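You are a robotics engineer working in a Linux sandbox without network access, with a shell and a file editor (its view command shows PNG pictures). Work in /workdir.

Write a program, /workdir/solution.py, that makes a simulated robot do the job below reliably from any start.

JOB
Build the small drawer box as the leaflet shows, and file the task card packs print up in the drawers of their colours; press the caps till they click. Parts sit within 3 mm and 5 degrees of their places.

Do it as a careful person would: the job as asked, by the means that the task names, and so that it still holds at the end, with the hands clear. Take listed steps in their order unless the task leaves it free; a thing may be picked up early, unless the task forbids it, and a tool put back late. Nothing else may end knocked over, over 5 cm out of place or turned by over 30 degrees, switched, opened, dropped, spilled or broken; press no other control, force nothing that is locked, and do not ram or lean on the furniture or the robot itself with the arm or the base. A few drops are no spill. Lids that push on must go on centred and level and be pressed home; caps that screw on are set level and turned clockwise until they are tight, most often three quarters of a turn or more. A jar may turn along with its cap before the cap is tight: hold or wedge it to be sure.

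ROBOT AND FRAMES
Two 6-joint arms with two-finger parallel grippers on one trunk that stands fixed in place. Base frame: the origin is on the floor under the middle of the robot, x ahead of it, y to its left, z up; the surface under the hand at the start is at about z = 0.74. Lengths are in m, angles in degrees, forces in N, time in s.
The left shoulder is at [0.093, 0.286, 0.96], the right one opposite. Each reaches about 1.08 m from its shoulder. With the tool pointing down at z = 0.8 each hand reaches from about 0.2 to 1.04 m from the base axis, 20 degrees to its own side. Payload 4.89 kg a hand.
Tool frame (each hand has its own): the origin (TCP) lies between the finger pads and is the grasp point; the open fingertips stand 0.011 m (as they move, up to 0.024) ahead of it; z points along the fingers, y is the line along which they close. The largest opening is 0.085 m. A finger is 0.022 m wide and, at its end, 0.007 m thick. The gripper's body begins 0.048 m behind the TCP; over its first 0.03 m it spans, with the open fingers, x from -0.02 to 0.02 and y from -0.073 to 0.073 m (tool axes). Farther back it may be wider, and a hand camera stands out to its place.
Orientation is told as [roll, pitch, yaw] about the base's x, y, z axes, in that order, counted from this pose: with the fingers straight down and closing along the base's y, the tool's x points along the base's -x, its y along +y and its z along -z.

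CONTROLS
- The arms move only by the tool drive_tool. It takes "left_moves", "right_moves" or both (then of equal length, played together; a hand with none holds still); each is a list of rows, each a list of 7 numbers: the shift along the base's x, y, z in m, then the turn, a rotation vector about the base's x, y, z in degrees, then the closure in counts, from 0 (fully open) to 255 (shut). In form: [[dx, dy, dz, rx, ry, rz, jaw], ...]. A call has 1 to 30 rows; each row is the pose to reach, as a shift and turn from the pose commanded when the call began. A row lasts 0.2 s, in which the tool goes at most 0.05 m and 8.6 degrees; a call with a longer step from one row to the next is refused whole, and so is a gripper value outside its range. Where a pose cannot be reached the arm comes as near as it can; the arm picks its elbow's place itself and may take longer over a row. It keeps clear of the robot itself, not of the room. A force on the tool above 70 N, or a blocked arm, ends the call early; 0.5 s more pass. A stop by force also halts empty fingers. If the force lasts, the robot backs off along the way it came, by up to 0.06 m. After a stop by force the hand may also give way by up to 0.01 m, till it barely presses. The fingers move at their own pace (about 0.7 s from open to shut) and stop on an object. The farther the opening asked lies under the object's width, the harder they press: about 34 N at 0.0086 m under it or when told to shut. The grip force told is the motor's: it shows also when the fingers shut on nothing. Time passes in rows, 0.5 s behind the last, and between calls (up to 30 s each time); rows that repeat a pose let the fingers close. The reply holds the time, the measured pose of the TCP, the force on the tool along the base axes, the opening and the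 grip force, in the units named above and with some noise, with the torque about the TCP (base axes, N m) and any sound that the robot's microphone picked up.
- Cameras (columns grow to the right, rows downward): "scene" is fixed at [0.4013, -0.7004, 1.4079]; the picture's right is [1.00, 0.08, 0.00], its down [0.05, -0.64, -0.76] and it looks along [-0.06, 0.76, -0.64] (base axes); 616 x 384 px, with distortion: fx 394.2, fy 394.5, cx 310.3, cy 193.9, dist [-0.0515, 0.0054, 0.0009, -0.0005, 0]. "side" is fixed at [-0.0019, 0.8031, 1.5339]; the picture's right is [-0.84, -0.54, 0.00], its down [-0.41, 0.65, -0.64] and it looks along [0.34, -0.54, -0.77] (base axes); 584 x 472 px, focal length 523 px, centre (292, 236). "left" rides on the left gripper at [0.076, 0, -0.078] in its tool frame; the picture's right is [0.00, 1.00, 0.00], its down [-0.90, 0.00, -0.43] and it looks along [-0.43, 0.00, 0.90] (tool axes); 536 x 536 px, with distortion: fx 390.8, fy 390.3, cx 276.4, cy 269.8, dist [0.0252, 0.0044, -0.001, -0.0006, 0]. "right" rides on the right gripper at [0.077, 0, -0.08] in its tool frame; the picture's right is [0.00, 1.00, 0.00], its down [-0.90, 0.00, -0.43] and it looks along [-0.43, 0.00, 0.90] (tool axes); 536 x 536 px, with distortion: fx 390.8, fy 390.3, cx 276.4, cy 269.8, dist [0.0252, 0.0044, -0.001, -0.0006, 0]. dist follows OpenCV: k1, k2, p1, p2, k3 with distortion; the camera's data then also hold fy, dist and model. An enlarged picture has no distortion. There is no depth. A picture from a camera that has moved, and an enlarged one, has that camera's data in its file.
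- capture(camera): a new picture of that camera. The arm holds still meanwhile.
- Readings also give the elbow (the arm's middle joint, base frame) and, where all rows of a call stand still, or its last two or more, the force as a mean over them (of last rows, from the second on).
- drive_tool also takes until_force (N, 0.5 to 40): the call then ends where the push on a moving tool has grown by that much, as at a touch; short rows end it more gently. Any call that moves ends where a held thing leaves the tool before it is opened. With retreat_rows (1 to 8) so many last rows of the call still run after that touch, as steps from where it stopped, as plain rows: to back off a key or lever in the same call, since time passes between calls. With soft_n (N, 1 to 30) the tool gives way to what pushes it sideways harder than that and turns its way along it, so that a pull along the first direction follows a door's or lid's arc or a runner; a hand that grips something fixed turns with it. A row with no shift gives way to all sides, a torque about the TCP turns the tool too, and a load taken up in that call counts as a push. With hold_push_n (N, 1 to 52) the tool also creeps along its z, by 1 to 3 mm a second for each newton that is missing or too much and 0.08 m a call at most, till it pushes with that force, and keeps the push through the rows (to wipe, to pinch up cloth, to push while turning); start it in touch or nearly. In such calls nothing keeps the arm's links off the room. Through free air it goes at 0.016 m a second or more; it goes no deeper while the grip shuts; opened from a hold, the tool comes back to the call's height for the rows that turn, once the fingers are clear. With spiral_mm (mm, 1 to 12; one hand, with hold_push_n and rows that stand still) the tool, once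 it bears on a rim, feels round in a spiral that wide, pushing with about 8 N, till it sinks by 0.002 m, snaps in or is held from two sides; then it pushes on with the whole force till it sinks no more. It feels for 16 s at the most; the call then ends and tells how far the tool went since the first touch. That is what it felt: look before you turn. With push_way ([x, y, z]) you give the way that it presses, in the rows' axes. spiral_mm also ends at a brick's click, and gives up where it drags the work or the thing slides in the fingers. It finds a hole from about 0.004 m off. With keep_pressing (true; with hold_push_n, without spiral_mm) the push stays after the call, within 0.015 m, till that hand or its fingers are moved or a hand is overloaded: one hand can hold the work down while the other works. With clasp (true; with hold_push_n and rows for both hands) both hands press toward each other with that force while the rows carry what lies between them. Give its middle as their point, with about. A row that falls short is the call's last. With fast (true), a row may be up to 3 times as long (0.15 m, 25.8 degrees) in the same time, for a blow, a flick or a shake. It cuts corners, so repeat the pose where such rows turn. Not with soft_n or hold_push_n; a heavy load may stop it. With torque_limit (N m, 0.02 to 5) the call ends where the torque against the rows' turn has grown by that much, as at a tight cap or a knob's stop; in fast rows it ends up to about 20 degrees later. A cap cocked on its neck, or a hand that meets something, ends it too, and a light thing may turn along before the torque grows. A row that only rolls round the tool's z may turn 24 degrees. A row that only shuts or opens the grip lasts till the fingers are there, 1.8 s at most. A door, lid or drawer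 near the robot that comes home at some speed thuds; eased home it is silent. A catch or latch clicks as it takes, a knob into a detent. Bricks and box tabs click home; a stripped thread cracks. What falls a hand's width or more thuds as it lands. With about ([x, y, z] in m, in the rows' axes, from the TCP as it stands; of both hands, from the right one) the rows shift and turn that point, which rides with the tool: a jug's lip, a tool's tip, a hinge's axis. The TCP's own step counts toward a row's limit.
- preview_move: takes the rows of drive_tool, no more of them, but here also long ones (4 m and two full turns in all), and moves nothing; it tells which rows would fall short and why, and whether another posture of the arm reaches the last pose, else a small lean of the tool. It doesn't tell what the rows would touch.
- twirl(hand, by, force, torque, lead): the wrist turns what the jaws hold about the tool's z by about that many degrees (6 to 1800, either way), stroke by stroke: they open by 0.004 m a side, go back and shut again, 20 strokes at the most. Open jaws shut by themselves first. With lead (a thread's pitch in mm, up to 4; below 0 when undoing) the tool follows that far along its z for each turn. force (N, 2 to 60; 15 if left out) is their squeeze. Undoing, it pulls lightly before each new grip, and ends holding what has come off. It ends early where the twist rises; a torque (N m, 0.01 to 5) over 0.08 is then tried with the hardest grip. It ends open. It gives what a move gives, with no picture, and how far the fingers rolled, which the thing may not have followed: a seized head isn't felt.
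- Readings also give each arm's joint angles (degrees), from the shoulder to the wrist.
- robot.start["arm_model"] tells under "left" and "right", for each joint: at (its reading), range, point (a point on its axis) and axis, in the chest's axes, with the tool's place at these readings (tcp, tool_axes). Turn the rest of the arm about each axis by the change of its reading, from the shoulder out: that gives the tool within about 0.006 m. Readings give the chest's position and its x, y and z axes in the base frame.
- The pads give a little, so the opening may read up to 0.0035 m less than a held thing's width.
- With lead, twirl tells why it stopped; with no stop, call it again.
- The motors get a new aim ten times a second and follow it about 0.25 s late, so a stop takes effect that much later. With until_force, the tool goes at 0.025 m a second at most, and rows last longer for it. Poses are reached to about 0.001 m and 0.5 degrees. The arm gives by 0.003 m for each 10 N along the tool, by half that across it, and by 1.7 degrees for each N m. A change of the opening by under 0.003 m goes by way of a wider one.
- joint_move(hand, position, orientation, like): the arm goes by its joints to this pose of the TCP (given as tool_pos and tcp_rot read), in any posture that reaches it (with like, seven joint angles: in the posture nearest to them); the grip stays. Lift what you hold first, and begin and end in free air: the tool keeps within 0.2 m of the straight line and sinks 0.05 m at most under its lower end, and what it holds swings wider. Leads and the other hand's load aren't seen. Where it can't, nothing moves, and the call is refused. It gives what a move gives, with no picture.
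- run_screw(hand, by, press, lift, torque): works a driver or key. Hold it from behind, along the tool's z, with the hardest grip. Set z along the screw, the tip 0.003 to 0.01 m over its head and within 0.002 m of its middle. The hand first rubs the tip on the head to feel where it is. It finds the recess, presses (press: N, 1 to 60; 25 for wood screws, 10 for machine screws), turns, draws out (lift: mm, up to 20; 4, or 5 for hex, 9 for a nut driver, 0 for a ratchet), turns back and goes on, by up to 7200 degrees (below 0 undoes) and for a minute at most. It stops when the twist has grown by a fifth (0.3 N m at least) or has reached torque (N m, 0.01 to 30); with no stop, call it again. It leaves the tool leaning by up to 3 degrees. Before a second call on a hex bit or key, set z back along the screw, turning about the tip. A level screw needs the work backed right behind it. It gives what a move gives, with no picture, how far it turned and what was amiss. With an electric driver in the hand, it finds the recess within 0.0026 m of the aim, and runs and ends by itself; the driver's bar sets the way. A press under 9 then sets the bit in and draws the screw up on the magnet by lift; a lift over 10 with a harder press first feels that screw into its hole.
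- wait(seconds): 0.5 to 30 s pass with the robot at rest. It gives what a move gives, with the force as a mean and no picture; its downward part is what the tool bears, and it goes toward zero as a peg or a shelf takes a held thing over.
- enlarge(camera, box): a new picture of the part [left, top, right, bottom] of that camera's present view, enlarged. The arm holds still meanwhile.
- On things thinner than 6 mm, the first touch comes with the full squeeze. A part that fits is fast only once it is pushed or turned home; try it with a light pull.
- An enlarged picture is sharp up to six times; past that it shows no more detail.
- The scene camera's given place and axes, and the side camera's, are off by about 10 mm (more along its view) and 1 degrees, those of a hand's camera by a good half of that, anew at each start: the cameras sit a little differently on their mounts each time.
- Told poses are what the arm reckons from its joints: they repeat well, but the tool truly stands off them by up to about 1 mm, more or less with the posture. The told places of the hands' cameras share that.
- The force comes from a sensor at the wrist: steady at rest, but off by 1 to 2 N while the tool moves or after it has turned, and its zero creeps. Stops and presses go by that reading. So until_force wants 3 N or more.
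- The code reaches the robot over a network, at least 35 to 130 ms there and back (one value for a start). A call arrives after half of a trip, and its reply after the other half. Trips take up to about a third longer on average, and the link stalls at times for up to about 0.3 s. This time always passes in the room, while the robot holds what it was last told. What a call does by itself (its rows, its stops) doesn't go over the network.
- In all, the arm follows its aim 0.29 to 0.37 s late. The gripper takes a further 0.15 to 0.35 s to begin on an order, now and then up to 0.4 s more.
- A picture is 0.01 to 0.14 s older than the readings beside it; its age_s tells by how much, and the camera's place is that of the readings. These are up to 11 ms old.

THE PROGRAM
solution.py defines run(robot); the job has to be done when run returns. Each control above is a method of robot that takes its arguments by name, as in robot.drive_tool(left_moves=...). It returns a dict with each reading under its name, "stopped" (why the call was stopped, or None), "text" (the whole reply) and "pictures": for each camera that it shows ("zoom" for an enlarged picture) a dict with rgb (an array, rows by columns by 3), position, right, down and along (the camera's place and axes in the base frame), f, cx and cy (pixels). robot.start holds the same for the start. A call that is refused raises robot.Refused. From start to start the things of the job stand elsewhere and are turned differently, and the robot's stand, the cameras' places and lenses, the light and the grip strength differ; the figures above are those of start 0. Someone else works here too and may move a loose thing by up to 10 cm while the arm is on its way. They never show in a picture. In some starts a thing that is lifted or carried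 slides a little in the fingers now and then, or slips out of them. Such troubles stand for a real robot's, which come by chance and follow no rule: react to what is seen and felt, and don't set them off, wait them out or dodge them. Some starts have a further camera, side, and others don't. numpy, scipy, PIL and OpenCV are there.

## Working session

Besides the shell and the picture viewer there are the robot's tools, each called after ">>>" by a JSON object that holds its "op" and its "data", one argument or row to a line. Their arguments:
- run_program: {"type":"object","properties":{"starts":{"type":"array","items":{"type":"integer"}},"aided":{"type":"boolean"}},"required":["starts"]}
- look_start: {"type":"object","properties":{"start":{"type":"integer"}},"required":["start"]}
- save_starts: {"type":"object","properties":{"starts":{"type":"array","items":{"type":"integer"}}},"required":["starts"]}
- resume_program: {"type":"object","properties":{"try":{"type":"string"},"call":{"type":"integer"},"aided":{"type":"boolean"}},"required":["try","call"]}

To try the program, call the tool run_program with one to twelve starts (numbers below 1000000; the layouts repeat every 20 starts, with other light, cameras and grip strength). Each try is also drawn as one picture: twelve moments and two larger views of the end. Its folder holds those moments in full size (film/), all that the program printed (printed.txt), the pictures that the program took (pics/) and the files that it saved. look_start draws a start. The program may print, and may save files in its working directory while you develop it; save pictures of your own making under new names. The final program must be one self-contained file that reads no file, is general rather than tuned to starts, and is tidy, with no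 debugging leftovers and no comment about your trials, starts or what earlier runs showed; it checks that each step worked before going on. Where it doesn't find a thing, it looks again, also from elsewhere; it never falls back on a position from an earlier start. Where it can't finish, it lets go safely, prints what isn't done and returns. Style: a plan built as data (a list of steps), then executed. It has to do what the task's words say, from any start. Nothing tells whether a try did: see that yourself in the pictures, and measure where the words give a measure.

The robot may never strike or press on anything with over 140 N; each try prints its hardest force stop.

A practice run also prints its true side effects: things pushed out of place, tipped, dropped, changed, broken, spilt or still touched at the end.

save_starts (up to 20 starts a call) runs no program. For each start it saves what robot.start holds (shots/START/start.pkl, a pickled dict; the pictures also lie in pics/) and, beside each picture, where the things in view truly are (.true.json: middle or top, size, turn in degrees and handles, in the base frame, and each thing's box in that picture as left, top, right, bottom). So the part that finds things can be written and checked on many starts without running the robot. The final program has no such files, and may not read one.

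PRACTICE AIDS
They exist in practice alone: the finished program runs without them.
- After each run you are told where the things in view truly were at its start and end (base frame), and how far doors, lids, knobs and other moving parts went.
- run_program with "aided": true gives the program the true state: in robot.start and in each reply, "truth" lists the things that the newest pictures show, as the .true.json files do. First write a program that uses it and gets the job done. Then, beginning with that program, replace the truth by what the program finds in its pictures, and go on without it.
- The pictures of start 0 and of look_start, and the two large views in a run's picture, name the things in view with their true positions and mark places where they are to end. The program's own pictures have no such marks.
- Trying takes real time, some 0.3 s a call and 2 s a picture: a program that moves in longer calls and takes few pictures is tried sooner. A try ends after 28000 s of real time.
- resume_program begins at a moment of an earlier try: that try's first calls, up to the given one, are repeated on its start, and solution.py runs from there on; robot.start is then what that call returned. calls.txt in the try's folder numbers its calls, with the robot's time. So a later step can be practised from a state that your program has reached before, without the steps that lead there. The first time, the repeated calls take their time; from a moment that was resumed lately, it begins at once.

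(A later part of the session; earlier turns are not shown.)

```bash
cd /workdir && cat src/d_find.py src/e_bench.py
```

```text
# ---------------------------------------------------------------- finding parts

CHART_CORNER, CHART_SIZE, CELL = np.array([120.0, -760.0]), (420, 760), 2.0
HUES = {"green": (120, 40, 0.27), "yellow": (47, 14, 0.53), "pink": (341, 25, 0.28), "blue": (210, 13, 0.36)}


def table_colour(views):
    """The colour that the grey table has in these views."""
    pixels = np.vstack([view.tone[view.open_area() > 0][::7] for view in views])
    light = pixels.max(axis=1)
    pixels = pixels[(light > np.percentile(light, 35)) & (light < 250)]
    casts, cast = np.log(pixels[:, ::2] + 1) - np.log(pixels[:, 1:2] + 1), np.zeros(2)
    for radius in (0.2, 0.12, 0.08, 0.05, 0.05):
        near = np.linalg.norm(casts - cast, axis=1) < radius
        cast = np.median(casts[near], axis=0)
    return np.median(pixels[near], axis=0)


def tinted(view, tint, colour=None):
    """A mask of the pixels that have this tint."""
    hue, strength, light = view.shades
    navy = (np.abs(hue - 230) < 14) & (strength > 0.24) & (light < 0.95)
    if tint == "navy":
        return navy
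    if tint == "white":
        return (strength < 0.2) & (light > 0.6)
    if tint == "metal":
        return (strength < 0.22) & (light > 0.25)
    if tint == "wood":
        return (np.abs(hue - 38) < 9) & (strength > 0.2) & (strength < 0.5) & (light > 0.3)
    if tint == "black":
        span = int(36 * view.focal[0] / (view.eye[2] - TABLE))
        ground = cv2.morphologyEx(light, cv2.MORPH_CLOSE, np.ones((span, span), np.uint8))
        return (light < np.minimum(0.62, 0.66 * ground)) & (light * strength < 0.11) & ~navy
    middle, width, least = HUES[colour]
    if tint == "strong":
        return (np.abs(wrap(hue - middle)) < width) & (strength > least) & (light > 0.06) & ~(navy & (hue > 219))
    return (np.abs(wrap(hue - middle)) < width + 15) & (strength > 0.04) & (strength < least) & (light > 0.45)


def chart(views, tint, colour, z):
    """A map of the level z: the share of the views that show this tint there."""
    cells = np.float32([[0, 0], [40, 0], [0, 40], [40, 40]])
    total = np.zeros((*CHART_SIZE[::-1], 2), np.float32)
    for view in views:
        near = cells + np.float32((view.at_height(view.size / 2, z)[:2] - CHART_CORNER) / CELL)
        pixels = view.project(np.c_[CHART_CORNER + near * CELL, np.full(4, z)])
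        layers = np.dstack([view.steepness * tinted(view, tint, colour), view.steepness])
        total += cv2.warpPerspective(layers, cv2.getPerspectiveTransform(np.float32(pixels), near), CHART_SIZE)
    return cv2.GaussianBlur(total[..., 0] / (total[..., 1] + 0.01), (0, 0), 0.6)


def search(kind, colour, views, floor=TABLE + 3):
    """Where this kind's pattern shows on the table: (likeness, pose), the best first."""
    charts = {key: chart(views, key[0], colour, floor + key[1]) for key in {(tint, points[0, 2]) for tint, _, points in kind.pattern}}

    def likeness(places):
        shares = {True: [], False: []}
        for tint, there, points in kind.pattern:
            spots = (points[:, 0] + 1j * points[:, 1]) * np.exp(1j * np.radians(places[:, 2:]))
            cells = (np.dstack([spots.real, spots.imag]) + places[:, None, :2] - CHART_CORNER) / CELL
            shares[there].append(sample(charts[tint, points[0, 2]], cells).mean(axis=1))
        return (np.min(shares[True], axis=0) + np.mean(shares[True], axis=0)) / 2 - np.mean(shares[False], axis=0)

    chance = np.random.default_rng(0)
    tint, _, points = kind.pattern[0]
    seeds = np.argwhere(charts[tint, points[0, 2]] > 0.4)[:, ::-1] * CELL + CHART_CORNER
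    if not len(seeds):
        return []
    places = np.c_[chance.choice(seeds, 30000), chance.uniform(-180, 180, 30000)]
    places = places[np.argsort(-likeness(places))]
    found, apart = [], max(14, 0.4 * min(kind.bounds[1, :2] - kind.bounds[0, :2]))
    while len(places) and len(found) < (30 if kind is CAP else 12):
        place = places[0]
        for size in (4, 3, 2, 1, 0.5):
            tries = np.vstack([place, place + size * chance.normal(size=(200, 3))])
            scores = likeness(tries)
            place = tries[scores.argmax()]
        places = places[1:][np.linalg.norm(places[1:, :2] - place[:2], axis=1) > apart]
        found.append((scores.max(), level(*place[:2], floor, place[2])))
    found.sort(key=lambda entry: -entry[0])
    return [entry for k, entry in enumerate(found) if all(distance(entry[1], pose) > apart for _, pose in found[:k])]


def clearest(kind, pose, views, count=4):
    """The views that show this place best."""
    points = apply(pose, corners(kind.bounds))
    shares = [np.mean(cv2.remap(view.steepness, np.float32(view.project(points)[None]), None, cv2.INTER_NEAREST) ** 0.15)
              for view in views]
    return [views[k] for k in np.argsort(shares)[::-1][:count] if shares[k] > 0.3]


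def title_lead(pose, views):
    """How much more ink a pack shows at its title end than at the other."""
    def ink(points):
        lights = [sample(view.tone, view.project(apply(pose, points))[None]).sum(axis=2) for view in views]
        return np.median([light.std() / light.mean() for light in lights])

    title, foot = mirrored([patch(15, (20, 30), 18, 0.5)], 1)
    return ink(title) - ink(foot)


def settle(kind, guess, views, others, twins=None):
    """The best fit of a part that lies about there."""
    views = clearest(kind, guess, views)
    if kind in (SIDE, BACK):
        spread = (3, 3, 2, 1.5, 1.5, 3)
    elif kind in (FRAME, CAP):
        spread = (3, 3, 3, 1, 1, 3 * (kind is FRAME))
    else:
        spread = (3, 3, 3, 3, 3, 3)
    found = max((fit(kind.shape, guess @ turn(z=yaw), views, spread, others) for yaw in twins or kind.twins), key=lambda f: f.support)
    if kind is PACK and views and not twins and title_lead(found.pose, views) < 0:
        found.pose = found.pose @ turn(z=180)
    return found


def agreement(thing, pose, views, others):
    """The share of the thing's visible pattern that has the right tint."""
    hits = []
    for view, (tint, there, points) in itertools.product(views, thing.kind.pattern):
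        if there:
            points = apply(pose, points)
            pixels = np.round(view.project(points)).astype(int).clip(0, view.size - 1)
            seen = view.open_area()[pixels[:, 1], pixels[:, 0]] > 0
            for shape, place in others:
                seen &= ~shape.hides(place, view.eye, points)
            hits += list(tinted(view, tint, thing.colour)[pixels[seen, 1], pixels[seen, 0]])
    return np.mean(hits) if len(hits) > 5 else 1.0


def convincing(thing, found, views, others):
    return found.support > 0.55 and (bool(thing.carrier) or agreement(thing, found.pose, views, others) > 0.5)


# ---------------------------------------------------------------- the bench

# Where each camera stands to see the whole table: x, y to its own side, z, yaw and lean.
SURVEY = ((370, 410, 1210, 0, 25), (620, 420, 1220, 0, 25), (500, 300, 1180, -60, 10), (640, 190, 1230, 0, 28),
          (400, 160, 1200, 0, 25), (360, 170, 1200, 0, -8), (400, 50, 1200, 0, -5))
HOVER, SAFE = 65.0, 1040.0


@dataclass(eq=False)
class Thing:
    """A part or a fixture; its offset counts from what carries it, else from the base."""
    kind: Kind
    colour: str = None
    offset: np.ndarray = None
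    carrier: object = None
    lost: bool = True

    @property
    def name(self):
        return f"{self.colour} {self.kind.name}" if self.colour else self.kind.name

    @property
    def pose(self):
        return self.carrier.pose @ self.offset if self.carrier else self.offset

    def put(self, pose, carrier=None):
        self.offset, self.carrier, self.lost = inverse(carrier.pose) @ pose if carrier else pose, carrier, False

    def rides_on(self, other):
        return self is other or self.carrier is other or isinstance(self.carrier, Thing) and self.carrier.rides_on(other)

    def hull(self, margin=0.0):
        return apply(self.pose, corners(self.kind.bounds + [[-margin], [margin]]))

    def distances(self, points):
        """How far each point is from this thing; below zero inside it."""
        solids = self.kind.shape.solids if self.kind in (FRAME, PLATE) else self.kind.bounds[None]
        beyond = np.abs(apply(inverse(self.pose), points)[:, None] - solids.mean(axis=1)) - (solids[:, 1] - solids[:, 0]) / 2
        return (np.linalg.norm(beyond.clip(0), axis=2) + beyond.max(axis=2).clip(None, 0)).min(axis=1)


def fixture(name, solid, pose):
    return Thing(Kind(name, Shape([solid], []), []), offset=pose, lost=False)


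def find_leaflet(spots, views):
    """The leaflet on its stand: the widest steep plane that these spots lie in."""
    spots = spots[(np.abs(spots[:, 2] - TABLE - 180) < 145) & (np.abs(spots[:, 1] - 80) < 450)]
    sparse = spots[np.unique(np.round(spots / 20), axis=0, return_index=True)[1]]
    best = []
    for a, b, c in np.random.default_rng(0).choice(sparse, (3000, 3)) if len(sparse) else []:
        normal = unit(np.cross(b - a, c - a))
        near = sparse[np.abs((sparse - a) @ normal) < 4]
        if 0.3 < abs(normal[2]) < 0.7 and len(near) > len(best):
            best = near
    if len(best) < 10:
        raise Setback("the leaflet is not to be seen")
    normal = np.linalg.svd(best - best.mean(axis=0), full_matrices=False)[2][2]
    normal *= np.sign(normal[2])
    across = unit(np.cross([0, 0, 1], normal))
    pose = shift(*best.mean(axis=0))
    pose[:3, :3] = np.c_[across, np.cross(normal, across), normal]
    pose = pose @ shift(y=(TABLE - pose[2, 3]) / pose[2, 1])
    # The navy plan view in the bottom row tells where the sheet lies within its plane.
    offsets = np.arange(-180, 181, 4)
    points = np.array([apply(pose @ shift(x), LEAFLET_PLAN_VIEW) for x in offsets])
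    navy = sum(sample(np.float32(tinted(view, "navy") * view.open_area()), view.project(points)) for view in views)
    return Thing(LEAFLET, offset=pose @ shift(offsets[navy.mean(axis=1).argmax()]), lost=False)


def find_boards(views, middle):
    """The wooden boards that lie on the table round this point."""
    wood = np.uint8(chart(views, "wood", None, TABLE + 6) > 0.5)
    wood = cv2.morphologyEx(wood, cv2.MORPH_OPEN, np.ones((5, 5), np.uint8))
    count, labels = cv2.connectedComponents(cv2.dilate(wood, np.ones((5, 5), np.uint8)))
    boards = []
    for label in range(1, count):
        cells = np.argwhere((labels == label) & (wood > 0))[:, ::-1] * CELL + CHART_CORNER
        centre, size, yaw = cv2.minAreaRect(np.float32(cells))
        if len(cells) > 1500 and max(size) < 500 and np.linalg.norm(centre - middle) < 500:
            boards.append(fixture("board", box(size[0] / 2 + 1, size[1] / 2 + 1, (0, 6)), level(*centre, TABLE, yaw)))
    return boards


class Bench:
    """The two hands, and what is known of the things on the table."""

    def __init__(self, robot):
        self.hands = [Hand(robot, "left"), Hand(robot, "right")]
        self.frame, self.plate, self.back = Thing(FRAME), Thing(PLATE), Thing(BACK)
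        self.sides, self.caps = [Thing(SIDE) for _ in SIDES], [Thing(CAP) for _ in PINS]
        self.drawers = {colour: Thing(DRAWER, colour) for colour in COLOURS}
        self.packs = {colour: [Thing(PACK, colour) for _ in SIDES] for colour in COLOURS}
        self.parts = [self.plate, self.frame, self.back, *self.sides, *self.drawers.values(),
                      *itertools.chain(*self.packs.values()), *self.caps]
        self.boards, self.leaflet, self.site, self.area = [], None, None, None
        self.tried = Counter()

    # -- room

    def around(self, *ignored):
        """Everything whose place is known, without these and what they carry."""
        return [thing for thing in (*self.parts, *self.boards, self.leaflet)
                if thing and thing.offset is not None and not any(thing.rides_on(other) for other in ignored if other)]

    def screens(self, thing):
        """What may hide this thing from a camera."""
        return [(other.kind.shape, other.pose) for other in self.around(*self.boards) if other is not thing and not other.lost]

    def gaps(self, points, *ignored):
        """How near these points come to each thing, where that is under 50 mm."""
        gaps = [50.0]
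        for thing in self.around(*ignored):
            hull = thing.hull(50)
            near = points[((points > hull.min(axis=0)) & (points < hull.max(axis=0))).all(axis=1)]
            if len(near):
                gaps.append(thing.distances(near).min())
        return np.array(gaps)

    def travel(self, hand, goal):
        """Takes the hand up, over everything in the way and down to the goal."""
        for other in self.hands:
            if other is not hand and distance(other.pose, self.rest_pose(other)) > 30:
                self.route(other, self.rest_pose(other))
        self.route(hand, goal)

    @staticmethod
    def rest_pose(hand):
        return tool_pose(330, 620 * hand.side, 1080)

    def route(self, hand, goal):
        body, margin = gripper_points(round(hand.gap) if hand.load else 85)[::2], 30
        if hand.load:
            body, margin = np.vstack([body, apply(hand.load.offset, skin(hand.load.kind.bounds, 12))]), 14
        lowest = max(hand.pose[2, 3], goal[2, 3])
        for z in np.arange(lowest, max(lowest + 1, 1200), 20):
            start, end = (raised(pose, z - pose[2, 3]) for pose in (hand.pose, goal))
            way = hand.swing(start, end)
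            points = np.vstack([apply(pose, body) for a, b in zip([start, *way], way) for pose in between(a, b, 25, 9)])
            if points[:, 2].min() > TABLE + 25 and self.gaps(points, hand).min() > margin:
                break
        hand.drive([*between(hand.pose, start, 40, 8), start, *way, end, *between(end, goal, 40, 8), goal, goal])

    # -- looking

    def look_at(self, thing, count=2, margin=15.0, hand=None):
        """Pictures of the thing and this much round it, from directions that differ."""
        middle, screens = apply(thing.pose, thing.kind.middle), self.screens(thing)
        marks = apply(thing.pose, skin(thing.kind.bounds, 30))
        options = []
        for arm, yaw, lean, far in itertools.product([hand] if hand else self.hands, range(0, 360, 30), (0, 12, 26, 40), (0, 70)):
            pose = tool_pose(*middle, yaw, lean) @ shift(*-arm.mount[:3, 3])
            back = (pose @ arm.mount)[:3, :3] @ [0, 0.12, -1]
            pose = shift(*back * (max(1.7 * (thing.kind.radius + margin) + 70, (SAFE - pose[2, 3]) / back[2]) + far)) @ pose
            if arm.reaches(pose) and abs(arm.wrist(pose)) < 125:
                eye = (pose @ arm.mount)[:3, 3]
                hidden = np.mean(np.any([shape.hides(place, eye, marks) for shape, place in screens] or [[0]], axis=0))
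                cost = 10 * hidden + far / 90 + np.linalg.norm(middle[:2] - arm.base) / 150
                options.append((cost, arm, pose, unit(eye - middle)))
        views, ways = [], []
        while options and len(views) < count:
            options.sort(key=lambda o: o[0] + angle(o[1].pose, o[2]) / 90 + sum(
                12 * max(0, 0.6 - np.linalg.norm(o[3] - way)) + 3 * (o[1] is not view.hand) for way, view in zip(ways, views)))
            _, arm, pose, way = options.pop(0)
            if self.gaps(apply(pose, gripper_points(85))).min() > 35 and arm.previews(pose):
                arm.set_gap(FULL_GAP)
                self.travel(arm, pose)
                views.append(arm.look(thing.hull(margin)))
                ways.append(way)
        return views

    def confirm(self, thing, views):
        """Whether the views show the thing about where it is thought to be; if so, its place is put right."""
        found = settle(thing.kind, thing.pose, views, self.screens(thing), twins=(0,))
        good = convincing(thing, found, views, self.screens(thing))
        if good:
            thing.put(found.pose, thing.carrier)
        return good

    def spot(self, things, views):
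        """Looks for lost things of one sort in these views, and once more at each doubtful place."""
        def taken(pose):
            points = apply(pose, [kind.middle, [0, 0, 5]])
            return any(other.distances(points).min() < 3 or np.linalg.norm(points[0] - apply(other.pose, other.kind.middle)) < 14
                       for other in self.around(*self.boards) if not other.lost)

        def remoteness(pose):
            return min([distance(pose, other.pose) for other in self.parts if not other.lost], default=0) / 1500

        kind, colour = things[0].kind, things[0].colour
        candidates = [(likeness - remoteness(pose), pose) for likeness, pose in search(kind, colour, views)]
        candidates = sorted((entry for entry in candidates if entry[0] > 0.3 and not taken(entry[1])), key=lambda entry: -entry[0])
        fits = [(likeness, settle(kind, pose, views, self.screens(None))) for likeness, pose in candidates[:2 * len(things) + 1]]
        for likeness, found in sorted(fits, key=lambda entry: -entry[0] - entry[1].support):
            thing = next((thing for thing in things if thing.lost), None)
            if thing and likeness + found.support > 0.9 and not taken(found.pose):
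                candidate = Thing(kind, colour, found.pose)
                if likeness < (0.72 if kind is CAP else 0.55) or found.support < 0.7:
                    nearer = self.look_at(candidate)
                    found = settle(kind, found.pose, nearer, self.screens(None))
                    if not convincing(candidate, found, nearer, self.screens(None)):
                        continue
                thing.put(found.pose)
        return not any(thing.lost for thing in things)

    def overview(self, hand, aside=0.0):
        views = []
        hand.set_gap(FULL_GAP)
        for x, y, z, yaw, lean in SURVEY:
            pose = tool_pose(x + aside, y * hand.side + 40 + aside, z, yaw * hand.side, lean) @ shift(*-CAMERA_MOUNT[:3, 3])
            self.travel(hand, pose)
            views.append(hand.look())
        return views

    def find_again(self, thing):
        """Finds a thing that is not where it was: first round that place, then all over the table."""
        thing.put(thing.pose)
        thing.lost = True
        place = Thing(thing.kind, offset=level(*thing.pose[:2, 3], TABLE))
        if self.spot([thing], self.look_at(place, 3, max(30, 170 - thing.kind.radius))):
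            return
        if not self.spot([thing], [view for hand in self.hands for view in self.overview(hand, 25)]):
            raise Setback(f"the {thing.name} is not to be seen")

    # -- handling

    def choose(self, thing, goals, holds):
        """The hand, grip and goal that leave the most room at both ends."""
        def crowding(tool, opening, *ignored):
            gaps = self.gaps(apply(tool, gripper_points(opening)), thing, *ignored)
            return np.inf if gaps.min() < 0.5 else np.sum((12 - gaps).clip(0) ** 2) / 10

        options = []
        for grip in holds:
            tool = thing.pose @ grip.pose
            hands = [hand for hand in self.hands if hand.reaches(tool) and hand.reaches(raised(tool, HOVER))]
            here = grip.cost + 5 * self.tried[thing, grip] + crowding(tool, grip.opening) if hands else np.inf
            for hand, goal in itertools.product(hands if here < np.inf else [], goals):
                end = goal @ grip.pose
                if hand.reaches(end):
                    effort = (abs(hand.wrist(tool)) + 2 * abs(hand.wrist(end))) / 120 + np.linalg.norm(tool[:2, 3] - hand.base) / 100
                    options.append([here + effort, False, hand, grip, goal])
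        while options:
            options.sort(key=lambda option: option[0])
            cost, complete, hand, grip, goal = options.pop(0)
            if not complete:
                options.append([cost + crowding(goal @ grip.pose, round(grip.width + 8)), True, hand, grip, goal])
            elif cost < np.inf and hand.previews(raised(thing.pose @ grip.pose, HOVER), thing.pose @ grip.pose):
                return hand, grip, goal
        return None

    def fetch(self, thing, goals, holds=None):
        """Picks the thing up so that it can go to one of the goals; gives the hand and that goal."""
        for _ in range(4):
            if thing.lost:
                self.find_again(thing)
            choice = self.choose(thing, goals, holds or thing.kind.grips)
            if not choice:
                raise Setback(f"no hand gets at the {thing.name}")
            hand, grip, goal = choice
            hand.set_gap(FULL_GAP)
            self.travel(hand, raised(thing.pose @ grip.pose, HOVER))
            if self.confirm(thing, [hand.look(thing.hull(12))]):
                break
            thing.lost = True
            self.tried[thing, grip] += 1
        else:
            raise Setback(f"the {thing.name} is not where it was seen")
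        tool = thing.pose @ grip.pose
        self.tried[thing, grip] += 1
        hand.grip(grip.opening)
        hand.move(raised(tool, 32), rest=0)
        hand.move(tool, step=10, until_force=8)
        if hand.stopped and distance(hand.pose, tool) > 2.5:
            raise Setback(f"the fingers met something at the {thing.name}")
        hand.grip(0)
        hand.load, thing.carrier, thing.offset = thing, hand, inverse(grip.pose)
        if abs(hand.gap - grip.width + 1) > 3.5:
            raise Setback(f"the fingers missed the {thing.name}")
        hand.move(raised(hand.pose, 30), step=12, rest=0)
        self.tried[thing, grip] -= 1
        return hand, goal

    def check_load(self, hand, view):
        """Measures how the held thing sits in the fingers."""
        thing = hand.load
        tool = inverse(thing.offset)
        found = fit(thing.kind.shape, thing.pose, [view], (2, 0.4, 2, 0.7, 3, 0.7), self.screens(thing), axes=tool @ shift(z=15))
        if found.support < 0.5:
            raise Setback(f"the {thing.name} does not sit in the fingers as it should")
        thing.put(found.pose, hand)

    def release(self, hand, carrier=None, wider=14.0):
        thing, hand.load = hand.load, None
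        thing.put(thing.pose, carrier)
        hand.grip(min(hand.gap + wider, FULL_GAP))
```

```bash
cd /workdir && cat src/f_job.py devtail.py
```

```text
# ---------------------------------------------------------------- the steps

STAGE = shift(y=-132)
LANE = box(92, (-215, 78), (0, 30))
BACK_SLOT = shift(0, 47.75, 10)
SIDE_SLOTS = (shift(58.9, 0, 10), level(-58.9, 0, 10, 180))
SHELVES = [shift(0, 1.5, 10 + 33 * k) for k in range(len(COLOURS))]
POCKETS = [shift(25.6 * side, 0.25, 3) for side in SIDES]
PLATE_SEAT = shift(z=POST_TOP)
CAP_SEATS = [shift(x, y, POST_TOP + 4) for x, y in PINS]


def holding(hand, pose):
    """The tool's pose that gives the held thing this pose."""
    return pose @ inverse(hand.load.offset)


def upright(pose, height=0.0):
    """The pose stood straight, about the point at this height on its axis."""
    return level(*apply(pose, [0, 0, height]), yaw_of(pose)) @ shift(z=-height)


def survey(bench):
    views, spots = [], []
    for hand in bench.hands:
        own = bench.overview(hand, 15 * bench.tried[hand])
        bench.tried[hand] += 1
        hand.mount = CAMERA_MOUNT
        spots.append(calibrate(hand, own))
        hand.white = table_colour(own)
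        views += own
    bench.leaflet = find_leaflet(np.vstack(spots), views)
    for name, things in itertools.groupby([thing for thing in bench.parts if thing.lost], lambda thing: thing.name):
        if name == SIDE.name:
            views += bench.look_at(bench.back, 2, 70)
        if not bench.spot(list(things), views):
            raise Setback(f"a {name} is not to be seen")
    bench.boards = find_boards(views, bench.frame.pose[:2, 3])
    bench.area = table_area(bench)


def table_area(bench):
    """The part of the table that is sure to be there: all between the things, and back to the leaflet's stand."""
    points = [point[:2] for thing in bench.parts + bench.boards for point in thing.hull()]
    points += [(bench.leaflet.pose[0, 3] + 170, point[1]) for board in bench.boards for point in board.hull()]
    return cv2.convexHull(np.float32(points))


def on_table(bench, points):
    return all(cv2.pointPolygonTest(bench.area, point[:2].tolist(), False) >= 0 for point in points)


def in_lane(bench, site):
    lane = fixture("lane", LANE, site)
    return [thing for thing in bench.parts if thing is not bench.frame and not thing.carrier
            and lane.distances(apply(thing.pose, skin(thing.kind.bounds, 15))).min() < 0]


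def choose_site(bench):
    """Where the frame can stand on the bare table with its front to the robot and room for a drawer before it."""
    floor = np.vstack([patch(70, 60, 3, 20), apply(STAGE, patch(53, 44, 3, 20))])
    tall = skin(FRAME.bounds, 30)
    x, y = bench.frame.pose[:2, 3]
    options = []
    for dx, dy in itertools.product(range(-140, 141, 20), range(-130, 131, 10)):
        site = level(x + dx, y + dy, TABLE, -90)
        flat = min([50, *(board.distances(apply(site, floor)).min() for board in bench.boards)])
        room = min(thing.distances(apply(site, tall)).min() for thing in (bench.leaflet, bench.back, *bench.sides))
        if flat > 10 and room > 25 and on_table(bench, apply(site @ STAGE, corners(box(50, 30, 0)))):
            options.append((len(in_lane(bench, site)) - min(flat, 30) / 15 - min(room, 70) / 25 - site[0, 3] / 200, site))
    if not options:
        raise Setback("there is no room to build the box")
    return min(options, key=lambda option: option[0])[1]


def free_places(bench, thing):
    """Places out of the way where the thing could be laid; roomy, flat and near ones first."""
    lane, reach = fixture("lane", LANE, bench.site), np.linalg.norm(thing.kind.bounds[1, :2])
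    low, high = bench.area[:, 0].min(axis=0), bench.area[:, 0].max(axis=0)
    spots = patch((low[0], high[0]), (low[1], high[1]), TABLE + 10, 12)
    rooms = np.min([other.distances(spots) - 30 * (other.hull()[:, 2].max() > TABLE + 60)
                    for other in (lane, *bench.around(thing, *bench.boards))], axis=0) - reach
    options = []
    for spot, room in zip(spots[rooms > 2], rooms[rooms > 2]):
        if on_table(bench, dots(ring(*spot, reach), 50)):
            rim = dots(ring(*spot[:2], TABLE + 3, max(reach, 40)), 20)
            on_board = np.any([board.distances(rim) < 0 for board in bench.boards] or [[False]], axis=0)
            cramped = min(np.linalg.norm(spot[:2] - hand.base) for hand in bench.hands) < 295
            cost = np.linalg.norm(spot - thing.pose[:3, 3]) / 15 - min(room, 25) + 25 * (on_board.any() != on_board.all()) + 25 * cramped
            options.append((cost, level(*spot[:2], TABLE + 6 * on_board.any(), yaw_of(thing.pose))))
    places = []
    for _, place in sorted(options, key=lambda option: option[0]):
        if len(places) < 3 and all(distance(place, other) > 20 for other in places):
            places.append(place)
    return [place @ turn(z=yaw) for place in places for yaw in (0, 90, 180, 270)]


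def lay_down(bench, hand, goal):
    """Sets the held thing down and looks whether it stands there."""
    thing = hand.load
    bench.travel(hand, holding(hand, raised(goal, 30)))
    bench.check_load(hand, hand.look(thing.hull(10)))
    hand.move(holding(hand, raised(goal, 12)), rest=1)
    hand.move(holding(hand, raised(goal, -1.5)), step=3, until_force=6)
    bench.release(hand)
    thing.put(goal)
    hand.rise(HOVER)
    if not bench.confirm(thing, [hand.look(thing.hull(12))]):
        thing.lost = True
        raise Setback(f"the {thing.name} does not lie where it was put")


def carry(bench, thing, goals):
    lay_down(bench, *bench.fetch(thing, goals))


def clear_site(bench):
    if bench.site is None:
        bench.site = choose_site(bench)
    for thing in in_lane(bench, bench.site):
        carry(bench, thing, free_places(bench, thing))


def measure_frame(bench, hand=None):
    frame = bench.frame
    for _ in range(2):
        if not frame.lost and bench.confirm(frame, bench.look_at(frame, hand=hand)):
            frame.put(upright(frame.pose, 70))
            return
        bench.find_again(frame)
    raise Setback("the frame can't be measured")


def stand_frame(bench):
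    if bench.frame.lost:
        bench.find_again(bench.frame)
    if distance(bench.frame.pose, bench.site) > 8 or angle(bench.frame.pose, bench.site) > 3:
        carry(bench, bench.frame, [bench.site])
    measure_frame(bench, min(bench.hands, key=lambda hand: np.linalg.norm(hand.base - bench.back.pose[:2, 3])))


def aim(bench, view):
    """Measures the frame in a picture from the hand that holds a part over it."""
    frame = bench.frame
    found = fit(FRAME.shape, frame.pose, [view], (1.5, 1.5, 0.5, 0.2, 0.2, 0.7), bench.screens(frame), axes=PLATE_SEAT)
    if found.support < 0.5:
        frame.lost = True
        raise Setback("the frame is not where it was")
    frame.put(upright(found.pose, POST_TOP))


def feel_in(hand, mouth, depth, offsets):
    """Lowers the held part from over the mouth into it, trying these offsets till it goes in.

    It always comes down in stages, because the joints have some play and settle only while they turn one way.
    """
    for offset in offsets:
        place = mouth @ shift(*offset)
        hand.move(holding(hand, raised(place, 14)), step=5, rest=0, until_force=10)
        for height in (8, 4, 1.5):
            hand.move(holding(hand, raised(place, height)), step=5, rest=0, until_force=8)
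        hand.move(holding(hand, raised(place, -depth)), step=1.2, rest=1, until_force=5)
        if not hand.stopped:
            return shift(*offset)
    raise Setback(f"the {hand.load.name} does not go in")


def fit_panel(bench, panel, slot):
    slots = [slot @ turn(z=yaw) for yaw in ((0, 180) if panel.kind is BACK else (0,))]
    hand, goal = bench.fetch(panel, [bench.frame.pose @ place for place in slots])
    slot = inverse(bench.frame.pose) @ goal
    # Outside the frame the panel's near end stands out against the light table.
    bench.travel(hand, holding(hand, bench.frame.pose @ shift(*24 * unit(slot[:2, 3]), PIN_TOP - 3) @ slot))
    ends = panel.hull(7)
    bench.check_load(hand, hand.look(ends[apply(inverse(hand.pose), ends)[:, 0] > 0]))
    aim(bench, hand.look(bench.frame.hull()))
    goal = bench.frame.pose @ slot
    hand.move(holding(hand, raised(goal, PIN_TOP - 6)))
    offsets = [(0, 0), (0.6, 0), (-0.6, 0), (0, 0.9), (0, -0.9), (1.2, 0), (-1.2, 0)]
    goal = goal @ feel_in(hand, raised(goal, POST_TOP - 10), 6, offsets if panel.kind is SIDE else [o[::-1] for o in offsets])
    hand.move(holding(hand, raised(goal, 4)), step=5, rest=0, until_force=15)
    hand.move(holding(hand, raised(goal, -3)), step=1.5, until_force=6)
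    if panel.pose[2, 3] > goal[2, 3] + 2:
        raise Setback(f"the {panel.name} sticks in its grooves")
    bench.release(hand, bench.frame)
    panel.offset = slot
    check_seated(bench, hand, panel, slot)


def check_seated(bench, hand, thing, seat):
    hand.rise(HOVER)
    if not bench.confirm(thing, [hand.look(thing.hull(12))]) or distance(thing.offset, seat) > 2.5 or angle(thing.offset, seat) > 4:
        raise Setback(f"the {thing.name} does not sit in its place")


def stage_drawer(bench, drawer):
    carry(bench, drawer, [bench.frame.pose @ STAGE])


def file_pack(bench, pack, drawer, pocket):
    drop = RIM - 3 - 10 + 1.5
    hand, goal = bench.fetch(pack, [raised(drawer.pose @ pocket, drop + 12)])
    bench.travel(hand, holding(hand, raised(goal, 15)))
    view = hand.look()
    bench.check_load(hand, view)
    if not bench.confirm(drawer, [view]):
        drawer.lost = True
        raise Setback(f"the {drawer.name} is not where it was")
    tool = holding(hand, upright(drawer.pose) @ pocket)
    tool = raised(tool, drawer.pose[2, 3] + RIM + 1 - apply(tool, gripper_points(round(hand.gap)))[:, 2].min())
    hand.move(raised(tool, 16), rest=1)
    hand.move(tool, step=4, until_force=5)
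    if hand.stopped and distance(hand.pose, tool) > 2:
        raise Setback(f"the {pack.name} meets the drawer's rim")
    bench.release(hand, drawer, 9)
    pack.offset = pocket
    check_seated(bench, hand, pack, pocket)


def slide_drawer(bench, drawer, shelf):
    hand = bench.choose(drawer, [drawer.pose], KNOB_GRIPS)[0]
    measure_frame(bench, hand)
    goal = bench.frame.pose @ shelf
    hand, _ = bench.fetch(drawer, [goal @ shift(y=-110)], KNOB_GRIPS)
    hand.move(holding(hand, goal @ shift(0, -125, 3)), step=20, rest=0)
    hand.move(holding(hand, goal @ shift(0, -100, 3)), step=15)
    bench.check_load(hand, hand.look())
    for y in (-97, -94):
        hand.move(holding(hand, goal @ shift(0, y, 1)))
    for y in (-80, -45, -10, 0):
        hand.move(holding(hand, goal @ shift(0, y, 1)), step=4, until_force=6)
        if hand.stopped:
            raise Setback(f"the {drawer.name} catches on the way in")
    hand.move(holding(hand, goal))
    bench.release(hand, bench.frame)
    hand.move(goal @ shift(0, -25, 10) @ inverse(goal) @ hand.pose, step=15, rest=0)
    check_seated(bench, hand, drawer, shelf)


def fit_plate(bench):
    plate = bench.plate
    goals = [bench.frame.pose @ PLATE_SEAT @ turn(z=yaw) for yaw in (0, 180)]
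    measure_frame(bench, bench.choose(plate, goals, PLATE.grips)[0])
    hand, goal = bench.fetch(plate, [bench.frame.pose @ PLATE_SEAT @ turn(z=yaw) for yaw in (0, 180)])
    seat = inverse(bench.frame.pose) @ goal
    bench.travel(hand, holding(hand, raised(goal, 25)))
    bench.check_load(hand, hand.look())
    goal = goal @ feel_in(hand, raised(goal, PIN_TOP - POST_TOP), 6, [(0, 0), (1.5, 0), (-1.5, 0), (0, 1.5), (0, -1.5)])
    hand.move(holding(hand, raised(goal, -3)), step=2, until_force=8)
    bench.release(hand, bench.frame)
    plate.offset = seat
    check_seated(bench, hand, plate, seat)


def press_cap(bench, cap, seat):
    hand, goal = bench.fetch(cap, [raised(bench.frame.pose @ seat @ turn(z=yaw), 10) for yaw in range(0, 360, 30)])
    seat = inverse(bench.frame.pose) @ raised(goal, -10)
    bench.travel(hand, holding(hand, raised(goal, 18)))
    view = hand.look()
    bench.check_load(hand, view)
    aim(bench, view)
    goal = bench.frame.pose @ seat
    goal = goal @ feel_in(hand, raised(goal, PIN_TOP - POST_TOP - 4), 4, [(0, 0), (1.2, 0), (-1.2, 0), (0, 1.2), (0, -1.2)])
    hand.move(holding(hand, raised(goal, -12)), step=1.5, until_force=30)
    bench.release(hand, bench.frame)
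    cap.offset = seat
    check_seated(bench, hand, cap, seat)


def clear_hands(bench):
    for hand in sorted(bench.hands, key=lambda hand: hand.pose[2, 3]):
        bench.route(hand, bench.rest_pose(hand))


# ---------------------------------------------------------------- the plan

@dataclass
class Step:
    text: str
    action: object
    arguments: tuple = ()


def make_plan(bench):
    plan = [Step("find the parts", survey),
            Step("clear a place for the box", clear_site),
            Step("stand the frame there", stand_frame),
            Step("slide in the back panel", fit_panel, (bench.back, BACK_SLOT))]
    plan += [Step(f"slide in side panel {k}", fit_panel, pair) for k, pair in enumerate(zip(bench.sides, SIDE_SLOTS), 1)]
    for colour, shelf in zip(COLOURS, SHELVES):
        drawer = bench.drawers[colour]
        plan.append(Step(f"lay the {colour} drawer before the box", stage_drawer, (drawer,)))
        plan += [Step(f"file {colour} pack {k}", file_pack, (pack, drawer, pocket))
                 for k, (pack, pocket) in enumerate(zip(bench.packs[colour], POCKETS), 1)]
        plan.append(Step(f"slide in the {colour} drawer", slide_drawer, (drawer, shelf)))
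    plan.append(Step("set the top plate on the pins", fit_plate))
    plan += [Step(f"press on cap {k}", press_cap, pair) for k, pair in enumerate(zip(bench.caps, CAP_SEATS), 1)]
    return plan + [Step("take the hands away", clear_hands)]


def run(robot):
    bench = Bench(robot)
    for step in make_plan(bench):
        step.action(bench, *step.arguments)


# ======== development only
import pickle, time, traceback, os, sys
np.set_printoptions(precision=1,suppress=True,linewidth=170)
def vec(T): return np.r_[T[:3,3],rotation_of(T)]
LOG=open('log.txt','w',buffering=1)
def log(*a): print(*a,file=LOG)
os.makedirs('v',exist_ok=True)
_T=Counter(); _N=Counter(); RESUME=None; LAX=False
_n=[0]; _truth=[None]; _calls=[0]
_vi=View.__init__
def _init(self,hand,picture):
    _vi(self,hand,picture); self.n=-1
    if 'position' in picture:
        self.n=_n[0]; _n[0]+=1
        pic={k:v for k,v in picture.items() if k!='rgb'}; pic['png']=cv2.imencode('.jpg',np.asarray(picture['rgb']),[1,98,cv2.IMWRITE_JPEG_SAMPLING_FACTOR,cv2.IMWRITE_JPEG_SAMPLING_FACTOR_444])[1]
        pickle.dump(dict(hand=hand.name,pose=hand.pose,gap=hand.gap,picture=pic,truth=_truth[0]),open(f'v/{self.n}.pkl','wb'))
View.__init__=_init
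_fit=fit; _k=[0]
KINDS={'frame':FRAME,'side':SIDE,'back':BACK,'drawer':DRAWER,'pack':PACK,'plate':PLATE,'cap':CAP}
def _name(shape): return next((n for n,k in KINDS.items() if k.shape is shape),None)
def fit(shape,guess,views,spread,others=(),**kw):
    r=_fit(shape,guess,views,spread,others,**kw); nm=_name(shape)
    if views and views[0].n>=0:
        _k[0]+=1
        pickle.dump(dict(name=nm or vars(shape),guess=guess,views=[v.n for v in views],spread=spread,kw=kw,others=[(s.solids,p) for s,p in others],pose=r.pose),open(f'v/f{_k[0]}.pkl','wb'))
        pickle.dump({h.name:(h.mount,h.white) for h in _B[0].hands},open('v/hands.pkl','wb'))
        f=sys._getframe(1)
        while f.f_code.co_name in ('<genexpr>','settle','confirm','<listcomp>'): f=f.f_back
        log(f'  fit{_k[0]} {f.f_code.co_name} {nm} v{[v.n for v in views]} s={r.support:.2f} n={sum(len(m[1]) for m in r.matches)} d={vec(inverse(guess)@r.pose)} at {r.pose[:3,3]}')
    return r
_ag=agreement
def agreement(*a):
    r=_ag(*a); log(f'    agree {r:.2f}'); return r
class Spy:
    def __init__(s,r): s.r=r; s.start=r.start; s.Refused=r.Refused
    def __getattr__(s,n):
        def call(**kw):
            _calls[0]+=1
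            t=time.time(); r=getattr(s.r,n)(**kw); _T[n]+=time.time()-t; _N[n]+=1; _truth[0]=r.get('truth',_truth[0])
            if n=='drive_tool':
                h='left' if 'left_moves' in kw else 'right'; o={k:v for k,v in kw.items() if 'moves' not in k}
                f=sys._getframe(1)
                while f.f_code.co_name in ('drive','move','grip'): f=f.f_back
                extra={k:v for k,v in r.items() if 'sound' in k or 'hear' in k}
                log(f"    #{_calls[0]} {f.f_code.co_name} {h[0]} {np.array(r[h+'_tool_pos'])*1000} F{np.array(r[h+'_wrist_force'])} g{r[h+'_finger_gap']*1000:.1f}",o or '',(r['stopped'] or '')[:90],extra or '',[l for l in r['text'].split('\n') if any(w in l for w in ('click','thud','sound'))] or '')
            return r
        return call
def _save(b,text):
    if b.leaflet and not os.path.exists(f'v/{text}.state'): pickle.dump(dict(parts=[(t.offset,b.parts.index(t.carrier) if t.carrier in b.parts else None,t.lost) for t in b.parts],hands=[(h.mount,h.white,h.jaw) for h in b.hands],leaflet=b.leaflet.pose,boards=[(t.name,t.kind.bounds,t.pose) for t in b.boards],site=b.site,area=b.area),open(f'v/{text}.state','wb'))
def _load(b,run,text):
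    d=pickle.load(open(f'/workdir/runs/{run}/v/{text}.state','rb'))
    for t,(o,c,l) in zip(b.parts,d['parts']): t.offset,t.carrier,t.lost=o,None if c is None else b.parts[c],l
    for h,x in zip(b.hands,d['hands']): h.mount,h.white,h.jaw=x
    b.leaflet=Thing(LEAFLET,offset=d['leaflet'],lost=False); b.boards=[fixture(*x) for x in d['boards']]; b.site,b.area=d['site'],d['area']
_B=[None]; _mp=make_plan; _run=run
def make_plan(bench):
    _B[0]=bench; plan=_mp(bench); t0=time.time()
    def wrapped(step):
        def action(*a):
            log(f'STEP {step.text} t={time.time()-t0:.0f} cpu={time.process_time():.0f} call={_calls[0]}')
            _save(bench,step.text)
            try: return step.action(*a)
            except Exception as e:
                log('  FAIL',step.text,':',repr(e),[f'{f.name}:{f.lineno}' for f in traceback.extract_tb(e.__traceback__)[1:]])
                if not (LAX and 'sit in its place' in str(e)): raise
        return Step(step.text,action,step.arguments)
    if RESUME:
        _load(bench,*RESUME); plan=plan[[s.text for s in plan].index(RESUME[1]):]
    return [wrapped(s) for s in plan if not any(w in s.text for w in SKIP)]
def run(robot):
    t0=time.time()
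    try: _run(Spy(robot))
    except Exception: print(traceback.format_exc()[-600:])
    log(f'END t={time.time()-t0:.0f} cpu={time.process_time():.0f} pics={_n[0]}',{k:(_N[k],round(v)) for k,v in _T.items()})
```

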